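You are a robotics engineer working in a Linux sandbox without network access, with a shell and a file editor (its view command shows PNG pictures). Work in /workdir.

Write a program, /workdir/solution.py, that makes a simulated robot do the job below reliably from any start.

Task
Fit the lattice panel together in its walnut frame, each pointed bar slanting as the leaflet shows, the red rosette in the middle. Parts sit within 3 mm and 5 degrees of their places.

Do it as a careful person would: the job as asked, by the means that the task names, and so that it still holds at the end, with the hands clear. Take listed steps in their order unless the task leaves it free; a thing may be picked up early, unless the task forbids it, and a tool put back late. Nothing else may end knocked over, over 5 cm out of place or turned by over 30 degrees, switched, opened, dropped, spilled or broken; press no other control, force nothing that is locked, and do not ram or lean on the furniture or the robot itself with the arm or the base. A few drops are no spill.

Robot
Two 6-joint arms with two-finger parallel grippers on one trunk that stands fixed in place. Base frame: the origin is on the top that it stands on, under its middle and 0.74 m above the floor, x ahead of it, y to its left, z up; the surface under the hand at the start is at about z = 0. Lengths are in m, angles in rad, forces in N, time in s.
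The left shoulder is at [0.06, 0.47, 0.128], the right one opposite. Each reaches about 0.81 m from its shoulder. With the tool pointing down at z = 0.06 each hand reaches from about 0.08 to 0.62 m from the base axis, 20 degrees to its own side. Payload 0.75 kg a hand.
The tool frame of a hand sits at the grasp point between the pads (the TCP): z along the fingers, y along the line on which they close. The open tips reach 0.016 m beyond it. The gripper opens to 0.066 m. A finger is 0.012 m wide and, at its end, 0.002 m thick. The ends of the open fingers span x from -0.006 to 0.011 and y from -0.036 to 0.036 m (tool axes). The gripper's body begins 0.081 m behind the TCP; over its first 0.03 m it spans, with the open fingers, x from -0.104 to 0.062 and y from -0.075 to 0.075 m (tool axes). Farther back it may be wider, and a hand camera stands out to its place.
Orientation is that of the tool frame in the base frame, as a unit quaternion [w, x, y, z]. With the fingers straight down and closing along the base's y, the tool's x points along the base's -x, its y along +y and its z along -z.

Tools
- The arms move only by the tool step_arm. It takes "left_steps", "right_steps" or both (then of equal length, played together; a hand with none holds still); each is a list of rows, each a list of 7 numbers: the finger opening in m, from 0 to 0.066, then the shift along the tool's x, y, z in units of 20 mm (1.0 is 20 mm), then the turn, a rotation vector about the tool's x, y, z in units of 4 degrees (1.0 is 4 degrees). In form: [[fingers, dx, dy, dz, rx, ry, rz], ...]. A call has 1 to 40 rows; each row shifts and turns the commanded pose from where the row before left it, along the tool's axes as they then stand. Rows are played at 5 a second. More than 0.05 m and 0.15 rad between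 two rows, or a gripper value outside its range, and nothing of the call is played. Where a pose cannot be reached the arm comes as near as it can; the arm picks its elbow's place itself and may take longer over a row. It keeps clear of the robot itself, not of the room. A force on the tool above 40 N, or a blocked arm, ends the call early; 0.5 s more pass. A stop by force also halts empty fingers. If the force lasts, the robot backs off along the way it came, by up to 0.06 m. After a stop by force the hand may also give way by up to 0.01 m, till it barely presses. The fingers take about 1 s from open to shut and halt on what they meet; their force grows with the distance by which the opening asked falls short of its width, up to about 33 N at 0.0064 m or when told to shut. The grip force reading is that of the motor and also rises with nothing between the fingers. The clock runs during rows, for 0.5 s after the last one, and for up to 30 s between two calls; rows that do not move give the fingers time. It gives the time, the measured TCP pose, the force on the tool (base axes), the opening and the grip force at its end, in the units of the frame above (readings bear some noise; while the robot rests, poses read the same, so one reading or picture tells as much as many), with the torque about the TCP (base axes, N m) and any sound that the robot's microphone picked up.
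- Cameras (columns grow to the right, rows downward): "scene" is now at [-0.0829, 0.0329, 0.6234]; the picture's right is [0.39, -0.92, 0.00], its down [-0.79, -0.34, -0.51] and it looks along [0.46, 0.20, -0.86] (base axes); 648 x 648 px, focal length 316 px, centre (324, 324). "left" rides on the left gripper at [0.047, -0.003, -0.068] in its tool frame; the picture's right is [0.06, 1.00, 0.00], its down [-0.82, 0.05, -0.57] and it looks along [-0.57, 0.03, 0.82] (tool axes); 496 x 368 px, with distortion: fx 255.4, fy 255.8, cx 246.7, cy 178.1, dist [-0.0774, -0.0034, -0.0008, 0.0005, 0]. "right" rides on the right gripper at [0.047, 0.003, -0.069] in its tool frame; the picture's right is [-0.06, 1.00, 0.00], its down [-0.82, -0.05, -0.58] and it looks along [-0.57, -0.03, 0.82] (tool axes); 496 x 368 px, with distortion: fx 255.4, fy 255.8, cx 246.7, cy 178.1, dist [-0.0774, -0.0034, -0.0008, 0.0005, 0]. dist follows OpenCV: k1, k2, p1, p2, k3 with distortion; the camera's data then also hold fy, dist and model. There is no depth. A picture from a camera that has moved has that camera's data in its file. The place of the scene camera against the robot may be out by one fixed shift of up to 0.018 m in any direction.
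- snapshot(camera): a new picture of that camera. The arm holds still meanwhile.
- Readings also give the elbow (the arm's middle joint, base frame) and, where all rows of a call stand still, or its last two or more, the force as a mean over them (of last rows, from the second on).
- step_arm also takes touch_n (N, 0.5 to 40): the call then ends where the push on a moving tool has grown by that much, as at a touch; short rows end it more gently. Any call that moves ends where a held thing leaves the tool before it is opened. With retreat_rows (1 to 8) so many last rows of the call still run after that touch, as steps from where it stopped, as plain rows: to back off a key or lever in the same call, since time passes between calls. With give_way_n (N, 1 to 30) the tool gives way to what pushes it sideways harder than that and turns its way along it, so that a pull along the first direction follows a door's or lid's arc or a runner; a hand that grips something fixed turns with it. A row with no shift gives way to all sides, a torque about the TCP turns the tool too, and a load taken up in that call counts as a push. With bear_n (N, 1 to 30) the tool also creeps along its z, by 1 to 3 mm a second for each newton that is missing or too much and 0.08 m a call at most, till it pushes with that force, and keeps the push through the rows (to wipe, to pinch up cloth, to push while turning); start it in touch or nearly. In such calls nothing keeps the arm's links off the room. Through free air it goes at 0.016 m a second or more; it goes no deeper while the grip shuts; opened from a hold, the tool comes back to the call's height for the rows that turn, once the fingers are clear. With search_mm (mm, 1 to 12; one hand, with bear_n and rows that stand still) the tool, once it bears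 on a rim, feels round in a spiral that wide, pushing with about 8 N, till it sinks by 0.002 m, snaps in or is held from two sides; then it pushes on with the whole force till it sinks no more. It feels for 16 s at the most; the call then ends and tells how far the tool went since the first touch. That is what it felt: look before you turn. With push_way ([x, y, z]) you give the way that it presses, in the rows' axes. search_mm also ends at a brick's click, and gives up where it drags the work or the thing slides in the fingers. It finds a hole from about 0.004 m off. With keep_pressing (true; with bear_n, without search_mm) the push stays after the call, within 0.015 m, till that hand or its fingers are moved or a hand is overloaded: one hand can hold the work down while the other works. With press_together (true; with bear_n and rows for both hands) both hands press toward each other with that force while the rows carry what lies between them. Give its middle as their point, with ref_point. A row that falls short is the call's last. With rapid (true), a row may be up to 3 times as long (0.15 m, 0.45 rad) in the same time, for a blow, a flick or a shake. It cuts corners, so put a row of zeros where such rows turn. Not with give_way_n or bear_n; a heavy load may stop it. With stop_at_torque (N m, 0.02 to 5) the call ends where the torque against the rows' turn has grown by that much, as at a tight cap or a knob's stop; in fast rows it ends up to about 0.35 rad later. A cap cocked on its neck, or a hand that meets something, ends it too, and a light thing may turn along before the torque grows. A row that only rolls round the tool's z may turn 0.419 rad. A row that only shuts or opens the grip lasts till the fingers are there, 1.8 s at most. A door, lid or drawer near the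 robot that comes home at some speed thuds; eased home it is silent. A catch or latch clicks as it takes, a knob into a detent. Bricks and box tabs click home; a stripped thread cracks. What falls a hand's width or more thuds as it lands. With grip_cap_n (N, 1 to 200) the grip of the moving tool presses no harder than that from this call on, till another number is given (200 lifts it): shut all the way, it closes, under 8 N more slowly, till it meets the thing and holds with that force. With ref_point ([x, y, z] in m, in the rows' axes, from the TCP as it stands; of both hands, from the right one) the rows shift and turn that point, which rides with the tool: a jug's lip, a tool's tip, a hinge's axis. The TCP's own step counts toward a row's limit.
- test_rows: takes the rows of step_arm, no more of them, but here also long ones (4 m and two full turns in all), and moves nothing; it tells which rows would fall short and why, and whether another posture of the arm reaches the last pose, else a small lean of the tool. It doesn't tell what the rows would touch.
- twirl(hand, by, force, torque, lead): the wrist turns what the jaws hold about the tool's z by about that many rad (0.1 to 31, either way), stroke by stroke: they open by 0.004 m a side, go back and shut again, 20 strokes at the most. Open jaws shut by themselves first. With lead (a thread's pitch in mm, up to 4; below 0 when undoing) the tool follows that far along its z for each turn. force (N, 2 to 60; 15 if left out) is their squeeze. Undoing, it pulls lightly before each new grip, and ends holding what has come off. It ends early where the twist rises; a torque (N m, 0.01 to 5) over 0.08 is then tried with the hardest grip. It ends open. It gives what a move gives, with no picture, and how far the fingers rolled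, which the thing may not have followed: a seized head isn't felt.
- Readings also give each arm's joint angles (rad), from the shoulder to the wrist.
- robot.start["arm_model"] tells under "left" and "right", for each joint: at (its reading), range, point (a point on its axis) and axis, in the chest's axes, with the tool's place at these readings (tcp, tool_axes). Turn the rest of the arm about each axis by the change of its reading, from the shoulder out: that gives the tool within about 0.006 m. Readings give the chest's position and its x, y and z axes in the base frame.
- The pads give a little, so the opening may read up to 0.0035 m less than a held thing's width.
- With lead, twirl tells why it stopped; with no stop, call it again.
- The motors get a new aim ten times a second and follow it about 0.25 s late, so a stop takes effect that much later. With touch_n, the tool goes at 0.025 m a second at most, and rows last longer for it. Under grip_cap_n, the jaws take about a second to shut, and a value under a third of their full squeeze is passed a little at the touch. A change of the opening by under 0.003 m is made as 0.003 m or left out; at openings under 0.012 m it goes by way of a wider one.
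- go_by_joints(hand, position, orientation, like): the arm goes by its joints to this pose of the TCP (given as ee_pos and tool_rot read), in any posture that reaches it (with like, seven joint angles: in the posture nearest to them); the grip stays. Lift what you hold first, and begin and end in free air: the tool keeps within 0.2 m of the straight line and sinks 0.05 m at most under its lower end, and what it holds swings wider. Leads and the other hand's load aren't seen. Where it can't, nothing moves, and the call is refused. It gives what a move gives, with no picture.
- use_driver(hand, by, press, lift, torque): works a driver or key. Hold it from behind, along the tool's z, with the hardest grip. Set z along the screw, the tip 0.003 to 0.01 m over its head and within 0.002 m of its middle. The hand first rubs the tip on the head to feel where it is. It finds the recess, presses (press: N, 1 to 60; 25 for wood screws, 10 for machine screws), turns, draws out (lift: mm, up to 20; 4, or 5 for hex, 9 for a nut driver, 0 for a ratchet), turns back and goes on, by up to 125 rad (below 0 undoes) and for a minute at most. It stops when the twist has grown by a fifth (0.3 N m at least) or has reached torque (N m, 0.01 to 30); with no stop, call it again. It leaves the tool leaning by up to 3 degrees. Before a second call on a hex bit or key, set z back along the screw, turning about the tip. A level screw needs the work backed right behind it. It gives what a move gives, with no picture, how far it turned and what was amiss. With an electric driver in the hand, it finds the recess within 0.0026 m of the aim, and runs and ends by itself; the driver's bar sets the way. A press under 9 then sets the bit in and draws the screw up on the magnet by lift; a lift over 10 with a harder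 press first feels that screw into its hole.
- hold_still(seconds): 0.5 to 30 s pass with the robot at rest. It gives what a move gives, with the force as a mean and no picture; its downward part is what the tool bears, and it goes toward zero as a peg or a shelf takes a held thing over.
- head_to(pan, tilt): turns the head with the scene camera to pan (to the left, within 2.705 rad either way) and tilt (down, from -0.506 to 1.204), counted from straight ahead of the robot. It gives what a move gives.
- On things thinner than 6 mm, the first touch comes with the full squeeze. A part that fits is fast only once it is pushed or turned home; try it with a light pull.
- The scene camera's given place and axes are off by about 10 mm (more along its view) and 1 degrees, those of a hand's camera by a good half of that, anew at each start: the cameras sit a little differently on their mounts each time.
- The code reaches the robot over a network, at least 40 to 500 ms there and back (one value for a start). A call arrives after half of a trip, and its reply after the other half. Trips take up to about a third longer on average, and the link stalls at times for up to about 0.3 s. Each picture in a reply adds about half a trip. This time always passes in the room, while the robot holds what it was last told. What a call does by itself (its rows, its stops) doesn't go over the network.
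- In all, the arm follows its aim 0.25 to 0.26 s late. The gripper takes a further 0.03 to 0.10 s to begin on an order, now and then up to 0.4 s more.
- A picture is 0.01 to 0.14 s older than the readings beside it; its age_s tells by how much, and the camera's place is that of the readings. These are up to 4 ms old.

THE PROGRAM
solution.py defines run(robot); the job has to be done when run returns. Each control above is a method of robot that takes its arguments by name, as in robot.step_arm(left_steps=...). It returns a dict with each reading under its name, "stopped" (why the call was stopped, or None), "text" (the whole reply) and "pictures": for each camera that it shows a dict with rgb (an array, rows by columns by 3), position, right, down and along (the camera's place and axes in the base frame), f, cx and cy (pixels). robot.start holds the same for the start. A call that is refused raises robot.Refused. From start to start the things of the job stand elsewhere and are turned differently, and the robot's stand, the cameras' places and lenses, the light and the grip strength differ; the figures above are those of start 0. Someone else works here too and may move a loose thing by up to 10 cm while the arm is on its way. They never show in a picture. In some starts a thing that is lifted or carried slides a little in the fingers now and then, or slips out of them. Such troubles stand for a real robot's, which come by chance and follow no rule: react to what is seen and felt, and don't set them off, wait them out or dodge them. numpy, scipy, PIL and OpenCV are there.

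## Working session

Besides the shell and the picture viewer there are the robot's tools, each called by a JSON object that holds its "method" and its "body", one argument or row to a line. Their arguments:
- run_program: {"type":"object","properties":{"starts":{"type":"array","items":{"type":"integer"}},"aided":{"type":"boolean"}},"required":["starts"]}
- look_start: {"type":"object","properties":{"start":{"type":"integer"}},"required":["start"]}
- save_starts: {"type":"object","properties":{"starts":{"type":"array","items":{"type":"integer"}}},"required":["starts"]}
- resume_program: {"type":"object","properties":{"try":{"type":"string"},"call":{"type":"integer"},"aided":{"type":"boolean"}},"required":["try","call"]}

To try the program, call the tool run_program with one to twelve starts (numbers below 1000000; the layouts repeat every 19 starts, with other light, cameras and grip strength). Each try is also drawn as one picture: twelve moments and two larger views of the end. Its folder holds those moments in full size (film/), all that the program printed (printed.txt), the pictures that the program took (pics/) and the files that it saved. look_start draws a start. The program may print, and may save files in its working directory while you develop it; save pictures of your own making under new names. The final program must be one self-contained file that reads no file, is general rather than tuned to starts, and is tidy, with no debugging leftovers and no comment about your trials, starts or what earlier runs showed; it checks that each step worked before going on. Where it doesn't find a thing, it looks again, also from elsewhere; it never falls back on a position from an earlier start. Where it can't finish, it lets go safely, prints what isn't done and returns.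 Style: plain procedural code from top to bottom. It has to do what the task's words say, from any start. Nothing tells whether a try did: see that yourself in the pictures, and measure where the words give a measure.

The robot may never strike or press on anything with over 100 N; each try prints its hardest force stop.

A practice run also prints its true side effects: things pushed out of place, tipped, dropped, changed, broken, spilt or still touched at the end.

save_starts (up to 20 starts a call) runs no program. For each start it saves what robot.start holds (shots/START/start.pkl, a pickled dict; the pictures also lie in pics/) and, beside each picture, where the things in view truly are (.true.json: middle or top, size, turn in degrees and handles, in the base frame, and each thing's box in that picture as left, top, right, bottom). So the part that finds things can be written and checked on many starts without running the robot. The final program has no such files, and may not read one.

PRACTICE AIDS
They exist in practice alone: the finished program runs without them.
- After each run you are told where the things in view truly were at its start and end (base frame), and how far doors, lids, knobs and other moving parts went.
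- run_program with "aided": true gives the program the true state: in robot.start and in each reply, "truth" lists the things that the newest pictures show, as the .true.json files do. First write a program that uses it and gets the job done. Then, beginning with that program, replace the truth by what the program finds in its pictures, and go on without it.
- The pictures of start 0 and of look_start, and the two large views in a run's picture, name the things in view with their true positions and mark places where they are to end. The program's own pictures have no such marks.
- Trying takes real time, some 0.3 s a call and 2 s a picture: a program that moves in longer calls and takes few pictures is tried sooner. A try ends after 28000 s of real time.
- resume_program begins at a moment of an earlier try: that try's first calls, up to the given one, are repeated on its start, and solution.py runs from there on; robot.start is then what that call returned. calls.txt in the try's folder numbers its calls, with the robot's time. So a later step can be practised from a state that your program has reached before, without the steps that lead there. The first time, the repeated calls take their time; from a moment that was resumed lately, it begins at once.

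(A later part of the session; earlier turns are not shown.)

{"method": "run_program", "body": {
  "starts": [444,445,446,447,448,449,450,451,452,453,454,455]
}}

```text
start 444: the program ran to its end; ended at 894 s after 474 calls; force stops 0; side effects: none; picture: runs/027_start444/film.png
truly, at the start (base frame, m): walnut lattice frame middle [0.358, 0.07, 0.011], turned -96.0 degrees; notched maple strip middle [0.364, 0.214, 0.009], turned 179.0 degrees; notched maple strip middle [0.335, 0.295, 0.009], turned 0.0 degrees; notched maple strip middle [0.35, 0.247, 0.009], turned 0.0 degrees; notched maple strip middle [0.293, 0.361, 0.009], turned 5.0 degrees; pointed oak bar middle [0.284, -0.154, 0.009], turned 4.0 degrees; pointed oak bar middle [0.385, -0.281, 0.009], turned -53.0 degrees; pointed oak bar middle [0.213, -0.282, 0.009], turned -138.0 degrees; pointed oak bar middle [0.151, -0.043, 0.009], turned -163.0 degrees; pointed oak bar middle [0.308, -0.071, 0.009], turned -178.0 degrees; pointed oak bar middle [0.44, -0.125, 0.009], turned 124.0 degrees; pointed oak bar middle [0.425, -0.362, 0.009], turned -34.0 degrees; pointed oak bar middle [0.372, -0.214, 0.009], turned -7.0 degrees; red rosette middle [0.24, 0.427, 0.013], turned 81.0 degrees; leaflet middle [0.6, 0.013, 0.133], turned -93.0 degrees; red caul middle [0.305, -0.415, 0.015], turned -90.0 degrees
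truly, at the end (base frame, m): 
The panel is complete.

start 445: the program ran to its end; ended at 736 s after 468 calls; force stops 0; side effects: none; picture: runs/027_start445/film.png
truly, at the start (base frame, m): walnut lattice frame middle [0.346, 0.061, 0.011], turned -87.0 degrees; notched maple strip middle [0.307, 0.235, 0.009], turned 16.0 degrees; notched maple strip middle [0.332, 0.303, 0.009], turned 8.0 degrees; notched maple strip middle [0.436, 0.396, 0.009], turned -172.0 degrees; notched maple strip middle [0.33, 0.345, 0.009], turned 0.0 degrees; pointed oak bar middle [0.248, -0.08, 0.009], turned -176.0 degrees; pointed oak bar middle [0.268, -0.244, 0.009], turned -162.0 degrees; pointed oak bar middle [0.128, -0.296, 0.009], turned -16.0 degrees; pointed oak bar middle [0.462, -0.121, 0.009], turned 96.0 degrees; pointed oak bar middle [0.378, -0.326, 0.009], turned 49.0 degrees; pointed oak bar middle [0.121, -0.165, 0.009], turned 170.0 degrees; pointed oak bar middle [0.177, 0.142, 0.009], turned -61.0 degrees; pointed oak bar middle [0.416, -0.224, 0.009], turned 161.0 degrees; red rosette middle [0.374, 0.473, 0.013], turned 112.0 degrees; red caul middle [0.305, -0.415, 0.015], turned -90.0 degrees; checkered strip middle [0.305, -0.472, 0.009], turned -90.0 degrees
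truly, at the end (base frame, m): walnut lattice frame middle [0.347, 0.065, 0.011], turned -89.0 degrees; notched maple strip middle [0.38, 0.066, 0.015], turned 91.0 degrees; notched maple strip middle [0.347, 0.097, 0.015], turned -179.0 degrees; notched maple strip middle [0.315, 0.065, 0.015], turned 91.0 degrees; notched maple strip middle [0.348, 0.033, 0.015], turned 1.0 degrees; pointed oak bar middle [0.411, 0.066, 0.015], turned 136.0 degrees; pointed oak bar middle [0.284, 0.001, 0.015], turned -44.0 degrees; pointed oak bar middle [0.347, 0.13, 0.015], turned -134.0 degrees; pointed oak bar middle [0.348, 0.002, 0.015], turned -135.0 degrees; pointed oak bar middle [0.412, 0.002, 0.015], turned 45.0 degrees; pointed oak bar middle [0.283, 0.065, 0.015], turned 136.0 degrees; pointed oak bar middle [0.411, 0.13, 0.015], turned -44.0 degrees; pointed oak bar middle [0.283, 0.129, 0.015], turned -134.0 degrees; red rosette middle [0.348, 0.064, 0.019], turned -45.0 degrees; red caul middle [0.305, -0.415, 0.015], turned -90.0 degrees; checkered strip middle [0.305, -0.472, 0.009], turned -90.0 degrees
The panel is complete.

start 446: the program ran to its end; ended at 912 s after 562 calls; force stops 0; side effects: none; picture: runs/027_start446/film.png
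truly, at the start (base frame, m): walnut lattice frame middle [0.208, -0.06, 0.011], turned -180.0 degrees; notched maple strip middle [0.414, 0.034, 0.009], turned -137.0 degrees; notched maple strip middle [0.312, 0.207, 0.009], turned 0.0 degrees; notched maple strip middle [0.424, 0.16, 0.009], turned 5.0 degrees; notched maple strip middle [0.284, 0.253, 0.009], turned -3.0 degrees; pointed oak bar middle [0.432, -0.396, 0.009], turned -88.0 degrees; pointed oak bar middle [0.483, -0.282, 0.009], turned -64.0 degrees; pointed oak bar middle [0.4, -0.104, 0.009], turned -22.0 degrees; pointed oak bar middle [0.244, -0.338, 0.009], turned -34.0 degrees; pointed oak bar middle [0.11, -0.242, 0.009], turned -8.0 degrees; pointed oak bar middle [0.218, -0.439, 0.009], turned -175.0 degrees; pointed oak bar middle [0.369, -0.415, 0.009], turned 8.0 degrees; pointed oak bar middle [0.345, -0.226, 0.009], turned -97.0 degrees; red rosette middle [0.385, 0.33, 0.013], turned -33.0 degrees; red caul middle [0.305, -0.515, 0.015], turned -90.0 degrees; checkered strip middle [0.305, -0.572, 0.009], turned -90.0 degrees
truly, at the end (base frame, m): 
The panel is complete.

start 447: the program ran to its end; ended at 751 s after 481 calls; force stops 0; side effects: none; picture: runs/027_start447/film.png
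truly, at the start (base frame, m): walnut lattice frame middle [0.374, 0.041, 0.011], turned -87.0 degrees; notched maple strip middle [0.263, 0.207, 0.009], turned -167.0 degrees; notched maple strip middle [0.298, 0.291, 0.009], turned -1.0 degrees; notched maple strip middle [0.334, 0.257, 0.009], turned -1.0 degrees; notched maple strip middle [0.334, 0.382, 0.009], turned -34.0 degrees; pointed oak bar middle [0.122, -0.113, 0.009], turned 59.0 degrees; pointed oak bar middle [0.29, -0.097, 0.009], turned 2.0 degrees; pointed oak bar middle [0.242, -0.262, 0.009], turned -122.0 degrees; pointed oak bar middle [0.541, -0.258, 0.009], turned 81.0 degrees; pointed oak bar middle [0.159, 0.067, 0.009], turned 128.0 degrees; pointed oak bar middle [0.303, -0.33, 0.009], turned 179.0 degrees; pointed oak bar middle [0.325, -0.179, 0.009], turned -116.0 degrees; pointed oak bar middle [0.395, -0.176, 0.009], turned -117.0 degrees; red rosette middle [0.512, 0.447, 0.013], turned -178.0 degrees; leaflet middle [0.603, 0.06, 0.133], turned -90.0 degrees; red caul middle [0.305, -0.415, 0.015], turned -90.0 degrees
truly, at the end (base frame, m): walnut lattice frame middle [0.374, 0.036, 0.011], turned -89.0 degrees; notched maple strip middle [0.342, 0.035, 0.015], turned 91.0 degrees; notched maple strip middle [0.374, 0.004, 0.015], turned 1.0 degrees; notched maple strip middle [0.406, 0.037, 0.015], turned -89.0 degrees; notched maple strip middle [0.373, 0.068, 0.015], turned 1.0 degrees; pointed oak bar middle [0.436, 0.101, 0.015], turned 136.0 degrees; pointed oak bar middle [0.31, 0.034, 0.015], turned 136.0 degrees; pointed oak bar middle [0.311, -0.029, 0.015], turned -44.0 degrees; pointed oak bar middle [0.372, 0.1, 0.015], turned 46.0 degrees; pointed oak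 bar middle [0.438, 0.037, 0.015], turned 137.0 degrees; pointed oak bar middle [0.308, 0.099, 0.015], turned -134.0 degrees; pointed oak bar middle [0.375, -0.028, 0.015], turned -134.0 degrees; pointed oak bar middle [0.439, -0.026, 0.015], turned -134.0 degrees; red rosette middle [0.373, 0.036, 0.019], turned 27.0 degrees; checkered strip middle [0.305, -0.472, 0.009], turned -90.0 degrees; red caul middle [0.305, -0.415, 0.015], turned -90.0 degrees
The panel is complete.

start 448: the program ran to its end; ended at 680 s after 465 calls; force stops 0; side effects: none; picture: runs/027_start448/film.png
truly, at the start (base frame, m): walnut lattice frame middle [0.33, 0.15, 0.011], turned -90.0 degrees; notched maple strip middle [0.29, 0.345, 0.009], turned -17.0 degrees; notched maple strip middle [0.36, 0.416, 0.009], turned 1.0 degrees; notched maple strip middle [0.206, 0.291, 0.009], turned -180.0 degrees; notched maple strip middle [0.305, 0.467, 0.009], turned 15.0 degrees; pointed oak bar middle [0.23, -0.113, 0.009], turned 87.0 degrees; pointed oak bar middle [0.301, -0.035, 0.009], turned 2.0 degrees; pointed oak bar middle [0.349, -0.109, 0.009], turned 117.0 degrees; pointed oak bar middle [0.077, -0.109, 0.009], turned -128.0 degrees; pointed oak bar middle [0.155, -0.272, 0.009], turned 119.0 degrees; pointed oak bar middle [0.136, 0.141, 0.009], turned -39.0 degrees; pointed oak bar middle [0.318, -0.238, 0.009], turned -106.0 degrees; pointed oak bar middle [0.499, -0.019, 0.009], turned 93.0 degrees; red rosette middle [0.345, 0.581, 0.013], turned 110.0 degrees; leaflet middle [0.573, 0.272, 0.133], turned -89.0 degrees; red caul middle [0.305, -0.315, 0.015], turned -90.0 degrees
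truly, at the end (base frame, m): walnut lattice frame middle [0.336, 0.151, 0.011], turned -92.0 degrees; notched maple strip middle [0.304, 0.152, 0.015], turned -93.0 degrees; notched maple strip middle [0.335, 0.119, 0.015], turned 178.0 degrees; notched maple strip middle [0.368, 0.149, 0.015], turned -92.0 degrees; notched maple strip middle [0.338, 0.182, 0.015], turned -2.0 degrees; pointed oak bar middle [0.4, 0.148, 0.015], turned 133.0 degrees; pointed oak bar middle [0.403, 0.212, 0.015], turned -47.0 degrees; pointed oak bar middle [0.339, 0.215, 0.015], turned 43.0 degrees; pointed oak bar middle [0.275, 0.217, 0.015], turned -138.0 degrees; pointed oak bar middle [0.334, 0.087, 0.015], turned 42.0 degrees; pointed oak bar middle [0.273, 0.153, 0.015], turned -47.0 degrees; pointed oak bar middle [0.398, 0.084, 0.015], turned -138.0 degrees; pointed oak bar middle [0.27, 0.09, 0.015], turned 133.0 degrees; red rosette middle [0.336, 0.151, 0.019], turned -50.0 degrees; checkered strip middle [0.3, -0.488, 0.009], turned -90.0 degrees; checkered strip middle [0.306, -0.43, 0.009], turned 90.0 degrees
The panel is complete.

start 449: the program ran to its end; ended at 834 s after 467 calls; force stops 0; side effects: none; picture: runs/027_start449/film.png
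truly, at the start (base frame, m): walnut lattice frame middle [0.33, 0.15, 0.011], turned -90.0 degrees; notched maple strip middle [0.383, 0.314, 0.009], turned 5.0 degrees; notched maple strip middle [0.252, 0.39, 0.009], turned -2.0 degrees; notched maple strip middle [0.338, 0.279, 0.009], turned 0.0 degrees; notched maple strip middle [0.283, 0.454, 0.009], turned 4.0 degrees; pointed oak bar middle [0.168, 0.168, 0.009], turned -159.0 degrees; pointed oak bar middle [0.141, 0.082, 0.009], turned -127.0 degrees; pointed oak bar middle [0.19, -0.1, 0.009], turned -88.0 degrees; pointed oak bar middle [0.06, -0.077, 0.009], turned -152.0 degrees; pointed oak bar middle [0.366, -0.151, 0.009], turned 67.0 degrees; pointed oak bar middle [0.47, -0.131, 0.009], turned -34.0 degrees; pointed oak bar middle [0.306, -0.02, 0.009], turned -9.0 degrees; pointed oak bar middle [0.433, -0.009, 0.009], turned -43.0 degrees; red rosette middle [0.503, 0.486, 0.013], turned 129.0 degrees; leaflet middle [0.606, 0.15, 0.133], turned -89.0 degrees; red caul middle [0.305, -0.315, 0.015], turned -90.0 degrees
truly, at the end (base frame, m): walnut lattice frame middle [0.34, 0.161, 0.011], turned -90.0 degrees; notched maple strip middle [0.372, 0.162, 0.015], turned -90.0 degrees; notched maple strip middle [0.34, 0.129, 0.015], turned -180.0 degrees; notched maple strip middle [0.308, 0.161, 0.015], turned -90.0 degrees; notched maple strip middle [0.34, 0.193, 0.015], turned -180.0 degrees; pointed oak bar middle [0.403, 0.226, 0.015], turned 136.0 degrees; pointed oak bar middle [0.404, 0.161, 0.015], turned -44.0 degrees; pointed oak bar middle [0.275, 0.225, 0.015], turned -135.0 degrees; pointed oak bar middle [0.277, 0.097, 0.015], turned 135.0 degrees; pointed oak bar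 middle [0.34, 0.098, 0.015], turned 45.0 degrees; pointed oak bar middle [0.404, 0.098, 0.015], turned 44.0 degrees; pointed oak bar middle [0.276, 0.161, 0.015], turned -45.0 degrees; pointed oak bar middle [0.339, 0.225, 0.015], turned -134.0 degrees; red rosette middle [0.34, 0.161, 0.019], turned -28.0 degrees; checkered strip middle [0.3, -0.488, 0.009], turned -90.0 degrees; checkered strip middle [0.306, -0.43, 0.009], turned 90.0 degrees
The panel is complete.

start 450: the program ran to its end; ended at 824 s after 463 calls; force stops 0; side effects: none; picture: runs/027_start450/film.png
truly, at the start (base frame, m): walnut lattice frame middle [0.341, 0.041, 0.011], turned 1.0 degrees; notched maple strip middle [0.291, 0.185, 0.009], turned 179.0 degrees; notched maple strip middle [0.268, 0.299, 0.009], turned -6.0 degrees; notched maple strip middle [0.253, 0.233, 0.009], turned 7.0 degrees; notched maple strip middle [0.288, 0.372, 0.009], turned 2.0 degrees; pointed oak bar middle [0.101, 0.043, 0.009], turned 2.0 degrees; pointed oak bar middle [0.192, 0.031, 0.009], turned 73.0 degrees; pointed oak bar middle [0.416, -0.126, 0.009], turned -51.0 degrees; pointed oak bar middle [0.356, -0.293, 0.009], turned 131.0 degrees; pointed oak bar middle [0.446, -0.21, 0.009], turned -140.0 degrees; pointed oak bar middle [0.154, -0.171, 0.009], turned -103.0 degrees; pointed oak bar middle [0.266, -0.33, 0.009], turned -19.0 degrees; pointed oak bar middle [0.228, -0.208, 0.009], turned 150.0 degrees; red rosette middle [0.383, 0.431, 0.013], turned -108.0 degrees; leaflet middle [0.599, 0.116, 0.133], turned -84.0 degrees; red caul middle [0.305, -0.415, 0.015], turned -90.0 degrees
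truly, at the end (base frame, m): walnut lattice frame middle [0.343, 0.043, 0.011], turned 1.0 degrees; notched maple strip middle [0.375, 0.043, 0.015], turned 91.0 degrees; notched maple strip middle [0.344, 0.011, 0.015], turned 1.0 degrees; notched maple strip middle [0.311, 0.042, 0.015], turned -89.0 degrees; notched maple strip middle [0.343, 0.075, 0.015], turned -179.0 degrees; pointed oak bar middle [0.407, 0.044, 0.015], turned 136.0 degrees; pointed oak bar middle [0.406, 0.108, 0.015], turned 137.0 degrees; pointed oak bar middle [0.342, 0.107, 0.015], turned -133.0 degrees; pointed oak bar middle [0.345, -0.021, 0.015], turned 46.0 degrees; pointed oak bar middle [0.278, 0.105, 0.015], turned -133.0 degrees; pointed oak bar middle [0.279, 0.041, 0.015], turned -44.0 degrees; pointed oak bar middle [0.281, -0.023, 0.015], turned 136.0 degrees; pointed oak bar middle [0.409, -0.019, 0.015], turned -134.0 degrees; red rosette middle [0.343, 0.042, 0.019], turned 97.0 degrees; checkered strip middle [0.305, -0.472, 0.009], turned -90.0 degrees; red caul middle [0.305, -0.415, 0.015], turned -90.0 degrees
The panel is complete.

start 451: the program ran to its end; ended at 942 s after 479 calls; force stops 0; side effects: none; picture: runs/027_start451/film.png
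truly, at the start (base frame, m): walnut lattice frame middle [0.343, 0.061, 0.011], turned -84.0 degrees; notched maple strip middle [0.302, 0.205, 0.009], turned -2.0 degrees; notched maple strip middle [0.307, 0.288, 0.009], turned 2.0 degrees; notched maple strip middle [0.351, 0.24, 0.009], turned -176.0 degrees; notched maple strip middle [0.312, 0.343, 0.009], turned -10.0 degrees; pointed oak bar middle [0.135, -0.111, 0.009], turned 156.0 degrees; pointed oak bar middle [0.335, -0.214, 0.009], turned -90.0 degrees; pointed oak bar middle [0.263, -0.31, 0.009], turned 172.0 degrees; pointed oak bar middle [0.204, -0.178, 0.009], turned 0.0 degrees; pointed oak bar middle [0.165, -0.007, 0.009], turned 56.0 degrees; pointed oak bar middle [0.4, -0.145, 0.009], turned 0.0 degrees; pointed oak bar middle [0.214, -0.245, 0.009], turned 67.0 degrees; pointed oak bar middle [0.447, -0.263, 0.009], turned -175.0 degrees; red rosette middle [0.366, 0.431, 0.013], turned 156.0 degrees; leaflet middle [0.585, -0.024, 0.133], turned -94.0 degrees; red caul middle [0.305, -0.415, 0.015], turned -90.0 degrees
truly, at the end (base frame, m): 
The panel is complete.

start 452: the program ran to its end; ended at 756 s after 498 calls; force stops 0; side effects: none; picture: runs/027_start452/film.png
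truly, at the start (base frame, m): walnut lattice frame middle [0.359, 0.156, 0.011], turned -81.0 degrees; notched maple strip middle [0.107, 0.151, 0.009], turned -121.0 degrees; notched maple strip middle [0.36, 0.356, 0.009], turned 9.0 degrees; notched maple strip middle [0.35, 0.307, 0.009], turned 4.0 degrees; notched maple strip middle [0.366, 0.434, 0.009], turned 1.0 degrees; pointed oak bar middle [0.372, -0.027, 0.009], turned 171.0 degrees; pointed oak bar middle [0.372, -0.306, 0.009], turned 25.0 degrees; pointed oak bar middle [0.483, -0.143, 0.009], turned 141.0 degrees; pointed oak bar middle [0.271, -0.17, 0.009], turned -127.0 degrees; pointed oak bar middle [0.102, 0.006, 0.009], turned 146.0 degrees; pointed oak bar middle [0.086, -0.133, 0.009], turned 163.0 degrees; pointed oak bar middle [0.198, 0.053, 0.009], turned -110.0 degrees; pointed oak bar middle [0.256, -0.245, 0.009], turned 7.0 degrees; red rosette middle [0.217, 0.463, 0.013], turned -85.0 degrees; leaflet middle [0.607, 0.13, 0.133], turned -93.0 degrees; red caul middle [0.305, -0.365, 0.015], turned -90.0 degrees
truly, at the end (base frame, m): walnut lattice frame middle [0.36, 0.157, 0.011], turned -81.0 degrees; notched maple strip middle [0.328, 0.152, 0.015], turned -81.0 degrees; notched maple strip middle [0.355, 0.189, 0.015], turned -171.0 degrees; notched maple strip middle [0.392, 0.162, 0.015], turned -81.0 degrees; notched maple strip middle [0.365, 0.126, 0.015], turned -171.0 degrees; pointed oak bar middle [0.286, 0.21, 0.015], turned 54.0 degrees; pointed oak bar middle [0.424, 0.167, 0.015], turned 144.0 degrees; pointed oak bar middle [0.433, 0.105, 0.015], turned -126.0 degrees; pointed oak bar middle [0.297, 0.147, 0.015], turned 144.0 degrees; pointed oak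 bar middle [0.35, 0.22, 0.015], turned 54.0 degrees; pointed oak bar middle [0.37, 0.094, 0.015], turned 54.0 degrees; pointed oak bar middle [0.307, 0.084, 0.015], turned 144.0 degrees; pointed oak bar middle [0.413, 0.231, 0.015], turned 144.0 degrees; red rosette middle [0.36, 0.158, 0.019], turned 150.0 degrees; checkered strip middle [0.306, -0.48, 0.009], turned 90.0 degrees; checkered strip middle [0.305, -0.422, 0.009], turned -90.0 degrees
The panel is complete.

start 453: the program ran to its end; ended at 709 s after 478 calls; force stops 0; side effects: none; picture: runs/027_start453/film.png
truly, at the start (base frame, m): walnut lattice frame middle [0.365, 0.039, 0.011], turned 170.0 degrees; notched maple strip middle [0.302, 0.202, 0.009], turned 8.0 degrees; notched maple strip middle [0.458, 0.288, 0.009], turned 16.0 degrees; notched maple strip middle [0.368, 0.399, 0.009], turned -3.0 degrees; notched maple strip middle [0.337, 0.344, 0.009], turned -3.0 degrees; pointed oak bar middle [0.139, -0.258, 0.009], turned 43.0 degrees; pointed oak bar middle [0.424, -0.317, 0.009], turned -121.0 degrees; pointed oak bar middle [0.186, 0.028, 0.009], turned -108.0 degrees; pointed oak bar middle [0.297, -0.214, 0.009], turned 6.0 degrees; pointed oak bar middle [0.247, -0.165, 0.009], turned 177.0 degrees; pointed oak bar middle [0.359, -0.156, 0.009], turned -140.0 degrees; pointed oak bar middle [0.127, -0.024, 0.009], turned 55.0 degrees; pointed oak bar middle [0.317, -0.281, 0.009], turned 34.0 degrees; red rosette middle [0.167, 0.333, 0.013], turned 64.0 degrees; red caul middle [0.305, -0.415, 0.015], turned -90.0 degrees; leaflet middle [0.607, 0.026, 0.133], turned -90.0 degrees
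truly, at the end (base frame, m): 
The panel is complete.

start 454: the program ran to its end; ended at 932 s after 530 calls; force stops 0; side effects: none; picture: runs/027_start454/film.png
truly, at the start (base frame, m): walnut lattice frame middle [0.345, 0.04, 0.011], turned 89.0 degrees; notched maple strip middle [0.337, 0.361, 0.009], turned 66.0 degrees; notched maple strip middle [0.317, 0.203, 0.009], turned 6.0 degrees; notched maple strip middle [0.168, -0.077, 0.009], turned 99.0 degrees; notched maple strip middle [0.33, 0.245, 0.009], turned 0.0 degrees; pointed oak bar middle [0.327, -0.388, 0.009], turned 166.0 degrees; pointed oak bar middle [0.299, -0.193, 0.009], turned -44.0 degrees; pointed oak bar middle [0.412, -0.318, 0.009], turned 35.0 degrees; pointed oak bar middle [0.198, -0.452, 0.009], turned -24.0 degrees; pointed oak bar middle [0.25, -0.299, 0.009], turned -125.0 degrees; pointed oak bar middle [0.417, -0.163, 0.009], turned -125.0 degrees; pointed oak bar middle [0.336, -0.264, 0.009], turned 1.0 degrees; pointed oak bar middle [0.202, -0.361, 0.009], turned -171.0 degrees; red rosette middle [0.104, 0.304, 0.013], turned 99.0 degrees; red caul middle [0.305, -0.515, 0.015], turned -90.0 degrees; checkered strip middle [0.305, -0.572, 0.009], turned -90.0 degrees
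truly, at the end (base frame, m): walnut lattice frame middle [0.356, 0.048, 0.011], turned 87.0 degrees; notched maple strip middle [0.388, 0.047, 0.015], turned -92.0 degrees; notched maple strip middle [0.357, 0.08, 0.015], turned -2.0 degrees; notched maple strip middle [0.324, 0.05, 0.015], turned 88.0 degrees; notched maple strip middle [0.355, 0.016, 0.015], turned -3.0 degrees; pointed oak bar middle [0.289, -0.013, 0.015], turned -48.0 degrees; pointed oak bar middle [0.42, 0.045, 0.015], turned 133.0 degrees; pointed oak bar middle [0.417, -0.018, 0.015], turned 42.0 degrees; pointed oak bar middle [0.292, 0.051, 0.015], turned -48.0 degrees; pointed oak bar middle [0.422, 0.11, 0.015], turned -47.0 degrees; pointed oak bar middle [0.295, 0.115, 0.015], turned -137.0 degrees; pointed oak bar middle [0.358, 0.112, 0.015], turned 43.0 degrees; pointed oak bar middle [0.353, -0.015, 0.015], turned -138.0 degrees; red rosette middle [0.356, 0.048, 0.019], turned 29.0 degrees; red caul middle [0.305, -0.515, 0.015], turned -90.0 degrees; checkered strip middle [0.305, -0.572, 0.009], turned -90.0 degrees
The panel is complete.

start 455: the program ran to its end; ended at 707 s after 474 calls; force stops 0; side effects: none; picture: runs/027_start455/film.png
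truly, at the start (base frame, m): walnut lattice frame middle [0.346, 0.007, 0.011], turned -92.0 degrees; notched maple strip middle [0.165, 0.187, 0.009], turned 114.0 degrees; notched maple strip middle [0.362, 0.249, 0.009], turned -8.0 degrees; notched maple strip middle [0.372, 0.2, 0.009], turned 0.0 degrees; notched maple strip middle [0.439, 0.314, 0.009], turned -13.0 degrees; pointed oak bar middle [0.103, -0.11, 0.009], turned 59.0 degrees; pointed oak bar middle [0.317, -0.209, 0.009], turned -1.0 degrees; pointed oak bar middle [0.14, -0.332, 0.009], turned -137.0 degrees; pointed oak bar middle [0.279, -0.326, 0.009], turned -146.0 degrees; pointed oak bar middle [0.297, -0.127, 0.009], turned -4.0 degrees; pointed oak bar middle [0.414, -0.18, 0.009], turned 28.0 degrees; pointed oak bar middle [0.123, 0.039, 0.009], turned 18.0 degrees; pointed oak bar middle [0.219, -0.206, 0.009], turned 127.0 degrees; red rosette middle [0.396, 0.421, 0.013], turned 77.0 degrees; red caul middle [0.305, -0.465, 0.015], turned -90.0 degrees; leaflet middle [0.615, -0.022, 0.133], turned -89.0 degrees
truly, at the end (base frame, m): walnut lattice frame middle [0.344, 0.008, 0.011], turned -92.0 degrees; notched maple strip middle [0.376, 0.007, 0.015], turned 88.0 degrees; notched maple strip middle [0.343, -0.024, 0.015], turned -2.0 degrees; notched maple strip middle [0.312, 0.009, 0.015], turned -92.0 degrees; notched maple strip middle [0.345, 0.04, 0.015], turned -2.0 degrees; pointed oak bar middle [0.406, -0.058, 0.015], turned 43.0 degrees; pointed oak bar middle [0.342, -0.056, 0.015], turned 43.0 degrees; pointed oak bar middle [0.28, 0.01, 0.015], turned 133.0 degrees; pointed oak bar middle [0.278, -0.054, 0.015], turned -47.0 degrees; pointed oak bar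 middle [0.41, 0.069, 0.015], turned -46.0 degrees; pointed oak bar middle [0.346, 0.072, 0.015], turned 43.0 degrees; pointed oak bar middle [0.408, 0.005, 0.015], turned 134.0 degrees; pointed oak bar middle [0.283, 0.074, 0.015], turned -136.0 degrees; red rosette middle [0.344, 0.007, 0.019], turned 9.0 degrees; red caul middle [0.305, -0.465, 0.015], turned -90.0 degrees; checkered strip middle [0.305, -0.522, 0.009], turned -90.0 degrees
The panel is complete.
```

View /workdir/runs/027_start444/film.png

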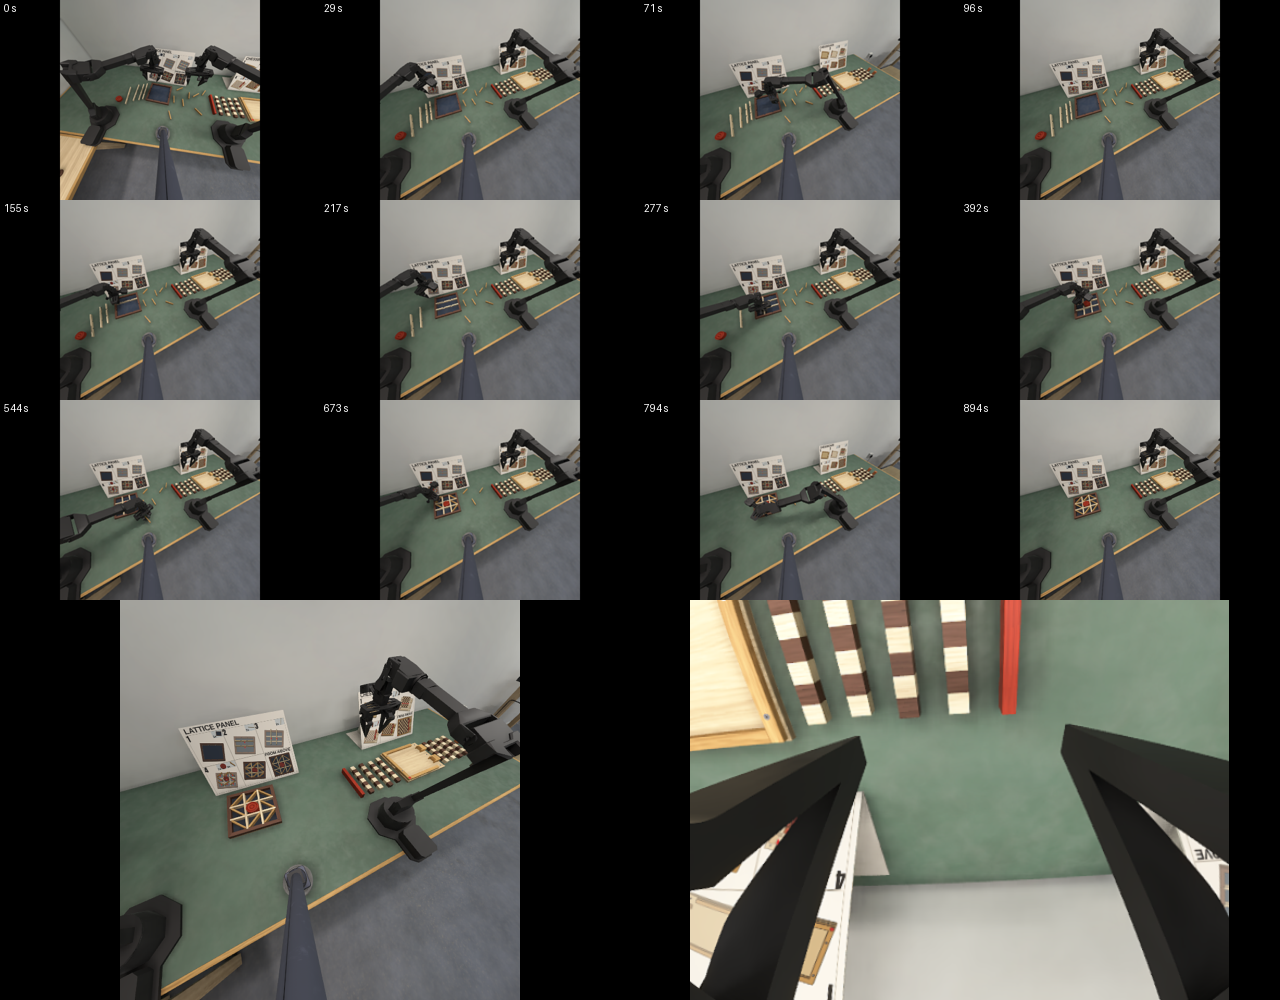

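```bash
cd /workdir; ls runs/027_start444 runs/027_start444/film; ls runs/027_start444/pics | tail -8; cat runs/027_start444/printed.txt; tail -5 runs/027_start444/calls.txt | cut -c1-300
```

```text
runs/027_start444:
calls.txt
film
film.png
pics
printed.txt
solution.py

runs/027_start444/film:
00_0s.png
01_29s.png
02_71s.png
03_96s.png
04_155s.png
05_217s.png
06_277s.png
07_392s.png
08_544s.png
09_673s.png
10_794s.png
11_894s.png
514_left.json
514_left.png
516_left.json
516_left.png
519_left.json
519_left.png
521_left.json
521_left.png
The panel is complete.
470 881.8 s snapshot
471 886.6 s step_arm
472 887.0 s snapshot
473 892.4 s step_arm
474 894.1 s step_arm
```

```bash
cd /workdir; cat > ends027.py <<'E'
import numpy as np
D={
445:([.347,.065,-89],[(.38,.066,.015,91),(.347,.097,.015,-179),(.315,.065,.015,91),(.348,.033,.015,1)],[(.411,.066,.015,136),(.284,.001,.015,-44),(.347,.13,.015,-134),(.348,.002,.015,-135),(.412,.002,.015,45),(.283,.065,.015,136),(.411,.13,.015,-44),(.283,.129,.015,-134)],(.348,.064,.019)),
447:([.374,.036,-89],[(.342,.035,.015,91),(.374,.004,.015,1),(.406,.037,.015,-89),(.373,.068,.015,1)],[(.436,.101,.015,136),(.31,.034,.015,136),(.311,-.029,.015,-44),(.372,.1,.015,46),(.438,.037,.015,137),(.308,.099,.015,-134),(.375,-.028,.015,-134),(.439,-.026,.015,-134)],(.373,.036,.019)),
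448:([.336,.151,-92],[(.304,.152,.015,-93),(.335,.119,.015,178),(.368,.149,.015,-92),(.338,.182,.015,-2)],[(.4,.148,.015,133),(.403,.212,.015,-47),(.339,.215,.015,43),(.275,.217,.015,-138),(.334,.087,.015,42),(.273,.153,.015,-47),(.398,.084,.015,-138),(.27,.09,.015,133)],(.336,.151,.019)),
449:([.34,.161,-90],[(.372,.162,.015,-90),(.34,.129,.015,-180),(.308,.161,.015,-90),(.34,.193,.015,-180)],[(.403,.226,.015,136),(.404,.161,.015,-44),(.275,.225,.015,-135),(.277,.097,.015,135),(.34,.098,.015,45),(.404,.098,.015,44),(.276,.161,.015,-45),(.339,.225,.015,-134)],(.34,.161,.019)),
450:([.343,.043,1],[(.375,.043,.015,91),(.344,.011,.015,1),(.311,.042,.015,-89),(.343,.075,.015,-179)],[(.407,.044,.015,136),(.406,.108,.015,137),(.342,.107,.015,-133),(.345,-.021,.015,46),(.278,.105,.015,-133),(.279,.041,.015,-44),(.281,-.023,.015,136),(.409,-.019,.015,-134)],(.343,.042,.019)),
452:([.36,.157,-81],[(.328,.152,.015,-81),(.355,.189,.015,-171),(.392,.162,.015,-81),(.365,.126,.015,-171)],[(.286,.21,.015,54),(.424,.167,.015,144),(.433,.105,.015,-126),(.297,.147,.015,144),(.35,.22,.015,54),(.37,.094,.015,54),(.307,.084,.015,144),(.413,.231,.015,144)],(.36,.158,.019)),
454:([.356,.048,87],[(.388,.047,.015,-92),(.357,.08,.015,-2),(.324,.05,.015,88),(.355,.016,.015,-3)],[(.289,-.013,.015,-48),(.42,.045,.015,133),(.417,-.018,.015,42),(.292,.051,.015,-48),(.422,.11,.015,-47),(.295,.115,.015,-137),(.358,.112,.015,43),(.353,-.015,.015,-138)],(.356,.048,.019)),
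455:([.344,.008,-92],[(.376,.007,.015,88),(.343,-.024,.015,-2),(.312,.009,.015,-92),(.345,.04,.015,-2)],[(.406,-.058,.015,43),(.342,-.056,.015,43),(.28,.01,.015,133),(.278,-.054,.015,-47),(.41,.069,.015,-46),(.346,.072,.015,43),(.408,.005,.015,134),(.283,.074,.015,-136)],(.344,.007,.019)),
}
def w(a,p): return (a+p/2)%p-p/2
def check(D):
  for s,(f,st,bars,ro) in D.items():
    yaw=w(f[2],90); c,sn=np.cos(np.radians(yaw)),np.sin(np.radians(yaw))
    loc=lambda p: np.array([c*(p[0]-f[0])+sn*(p[1]-f[1]), -sn*(p[0]-f[0])+c*(p[1]-f[1])])*1e3
    e=[];t=[];pat=[['?']*3 for _ in range(3)];pat[1][1]='.'
    for p in st:
        l=loc(p); e.append(min(np.linalg.norm(l-q) for q in ([32,0],[-32,0],[0,32],[0,-32]))); t.append(abs(w(p[3]-yaw,90)))
    for p in bars:
        l=loc(p); k=np.rint(l/64).astype(int); e.append(np.linalg.norm(l-64*k)); a=w(p[3]-yaw,180); t.append(abs(abs(a)-45))
        pat[1-k[0]][1-k[1]]='\\' if a>0 else '/'
    e.append(np.linalg.norm(loc(ro)))
    print(s,'worst xy %.1f mm, turn %.0f deg'%(max(e),max(t)),' '.join(''.join(r) for r in pat))
if __name__=='__main__': check(D)
E
python3 ends027.py
cat > endpics.py <<'E'
import sys,glob,os,cv2,numpy as np
rows=[]
for r in sys.argv[2:]:
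    f=sorted(glob.glob(r+'/film/*.png'))[-1]
    im=cv2.imread(f)
    print(r,im.shape)
    rows.append(im)
E
python3 endpics.py x runs/027_start444; ls runs/027_start444/pics | grep png | awk -F_ '{print $2}' | sort | uniq -c; ls runs/027_start444/pics | grep scene
```

```text
445 worst xy 1.6 mm, turn 1 deg //\ \.\ \//
447 worst xy 1.0 mm, turn 1 deg //\ \.\ \//
448 worst xy 1.3 mm, turn 1 deg //\ \.\ \//
449 worst xy 1.4 mm, turn 1 deg //\ \.\ \//
450 worst xy 1.2 mm, turn 1 deg //\ \.\ \//
452 worst xy 1.2 mm, turn 0 deg //\ \.\ \//
454 worst xy 1.9 mm, turn 1 deg //\ \.\ \//
455 worst xy 1.0 mm, turn 1 deg //\ \.\ \//
runs/027_start444 (400, 640, 3)
    121 left.png
     77 right.png
      7 scene.png
000_scene.json
000_scene.png
005_scene.json
005_scene.png
007_scene.json
007_scene.png
009_scene.json
009_scene.png
052_scene.json
052_scene.png
054_scene.json
054_scene.png
056_scene.json
056_scene.png
```

```bash
cd /workdir; cat > endpics.py <<'E'
import sys,glob,os,cv2,json,numpy as np
out=[]
for r in sys.argv[2:]:
    fs=sorted(glob.glob(r+'/pics/*_left.png')+glob.glob(r+'/pics/*_right.png'),key=lambda f:int(os.path.basename(f).split('_')[0]))
    ims=[cv2.imread(f) for f in (fs[-3],fs[-1])]
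    film=cv2.imread(r+'/film.png')[600:1000,120:520]
    big=cv2.resize(film[90:260,40:270],(496,368),interpolation=cv2.INTER_CUBIC)
    row=np.hstack(ims+[big]); cv2.putText(row,r[-3:],(5,25),0,0.8,(0,255,255),2)
    out.append(row)
cv2.imwrite(sys.argv[1],np.vstack(out))
E
python3 endpics.py v/end027.png runs/027_start444 runs/027_start446 runs/027_start451 runs/027_start453
```

```text
(no output)
```

View /workdir/v/end027.png

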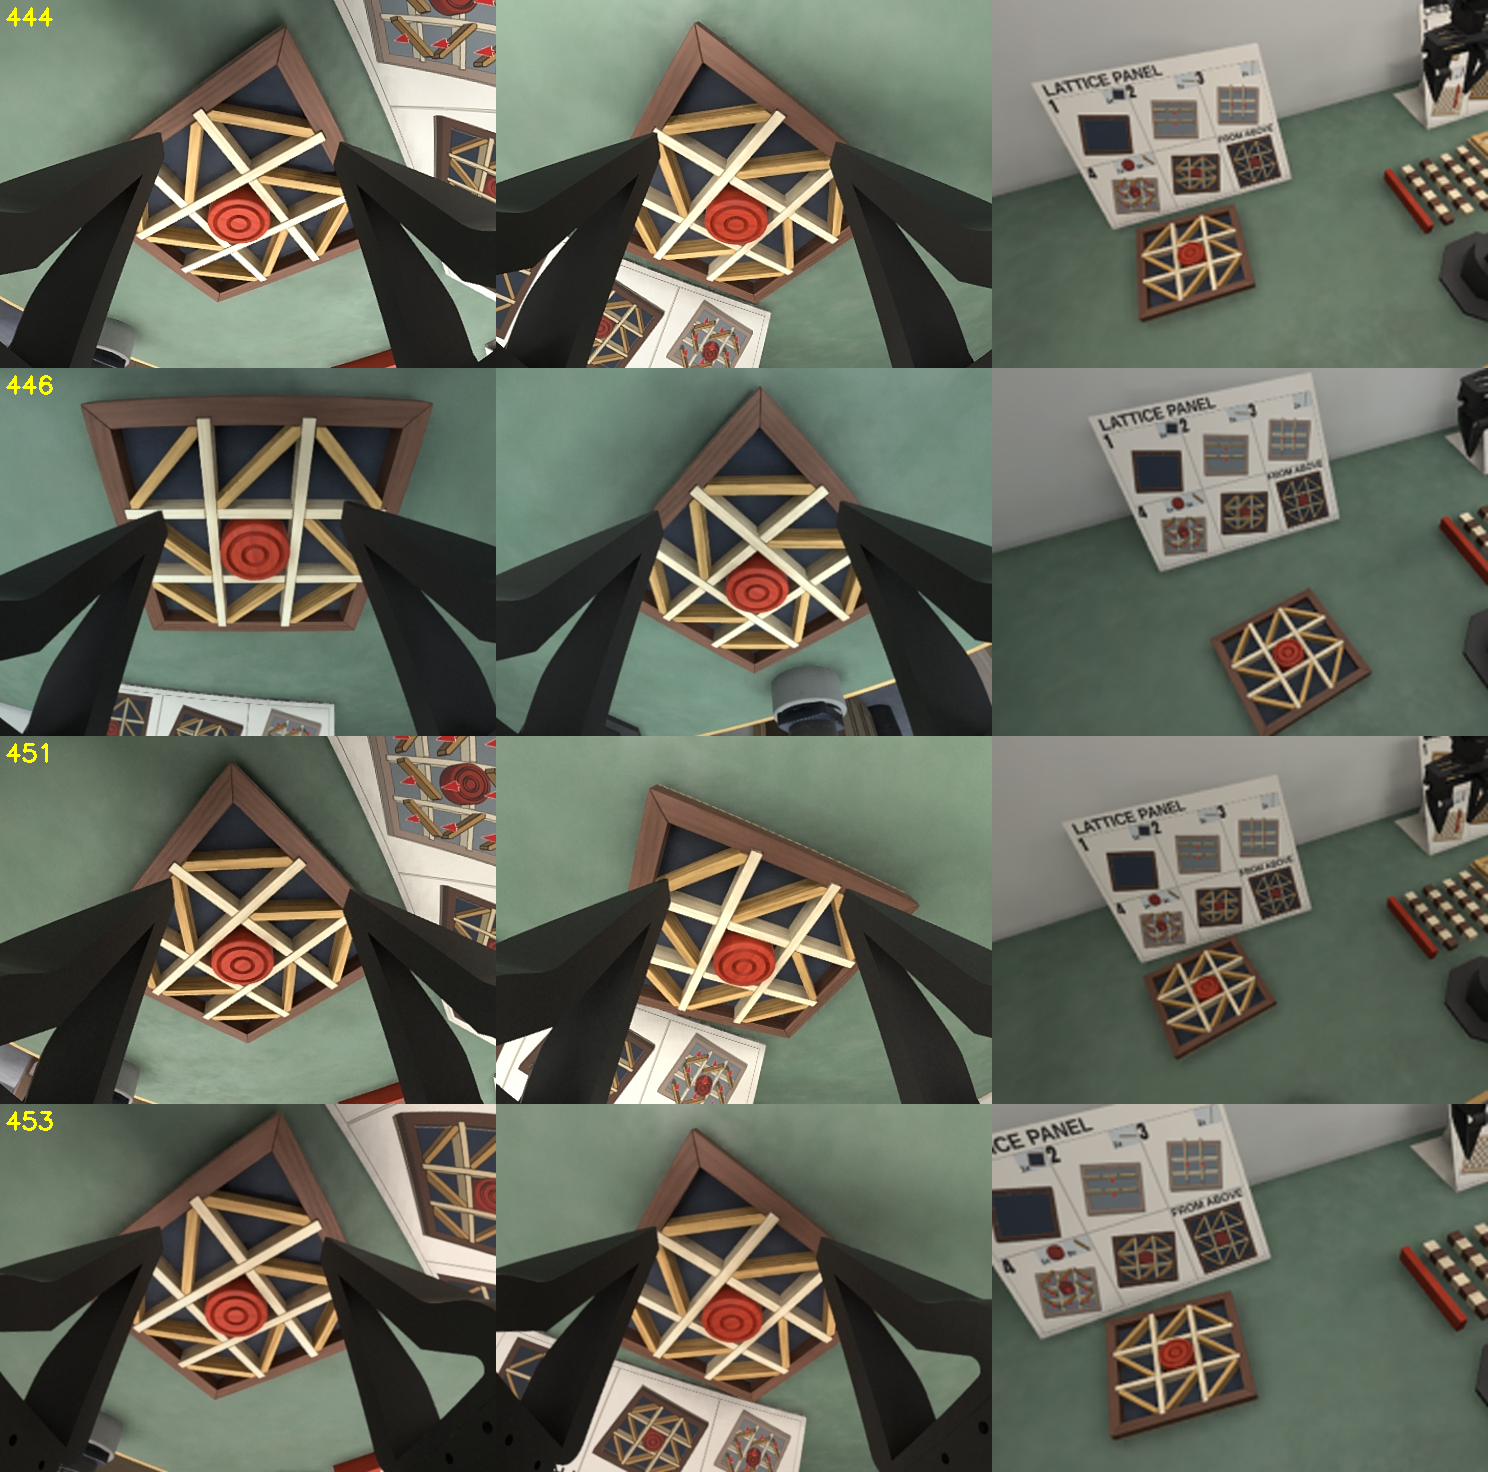

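```bash
cd /workdir; head -30 runs/027_start446/calls.txt | cut -c1-200; for r in runs/027_*; do echo $r $(awk '{ $1="";$2="";$3=""; print }' $r/calls.txt | cut -c1-70 | sort | uniq -c | sort -rn | tr '\n' ';' | cut -c1-300); done
```

```text
1 4.8 s step_arm
2 7.0 s step_arm
3 8.5 s head_to
4 8.7 s snapshot
5 10.7 s head_to
6 10.8 s snapshot
7 12.7 s head_to
8 12.9 s snapshot
9 19.9 s step_arm
10 20.1 s snapshot
11 23.8 s step_arm
12 24.0 s snapshot
13 26.7 s step_arm
14 26.9 s snapshot
15 30.7 s step_arm
16 30.9 s snapshot
17 33.5 s step_arm
18 33.7 s snapshot
19 36.6 s step_arm
20 36.8 s snapshot
21 39.8 s step_arm
22 39.9 s snapshot
23 45.0 s step_arm
24 48.5 s step_arm
25 48.7 s snapshot
26 52.1 s step_arm
27 52.3 s snapshot
28 57.8 s step_arm
29 58.0 s snapshot
30 64.7 s step_arm
runs/027_start444 266 step_arm; 202 snapshot; 6 head_to;
runs/027_start445 260 step_arm; 202 snapshot; 6 head_to;
runs/027_start446 317 step_arm; 239 snapshot; 6 head_to;
runs/027_start447 271 step_arm; 204 snapshot; 6 head_to;
runs/027_start448 263 step_arm; 196 snapshot; 6 head_to;
runs/027_start449 263 step_arm; 198 snapshot; 6 head_to;
runs/027_start450 256 step_arm; 201 snapshot; 6 head_to;
runs/027_start451 271 step_arm; 202 snapshot; 6 head_to;
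runs/027_start452 285 step_arm; 207 snapshot; 6 head_to;
runs/027_start453 267 step_arm; 205 snapshot; 6 head_to;
runs/027_start454 303 step_arm; 221 snapshot; 6 head_to;
runs/027_start455 267 step_arm; 201 snapshot; 6 head_to;
```

```bash
cd /workdir; python3 - <<'E'
import cv2,numpy as np
out=[]
for s in (444,446,451,453):
    row=[]
    for n in ('005','007','009'):
        import glob
        f=glob.glob(f'runs/027_start{s}/pics/*_scene.png'); f.sort()
    for g in f[1:4]:
        row.append(cv2.resize(cv2.imread(g),(400,400),interpolation=cv2.INTER_AREA))
    out.append(np.hstack(row))
cv2.imwrite('v/sc027.png',np.vstack(out[:2]))
E
```

```text
(no output)
```

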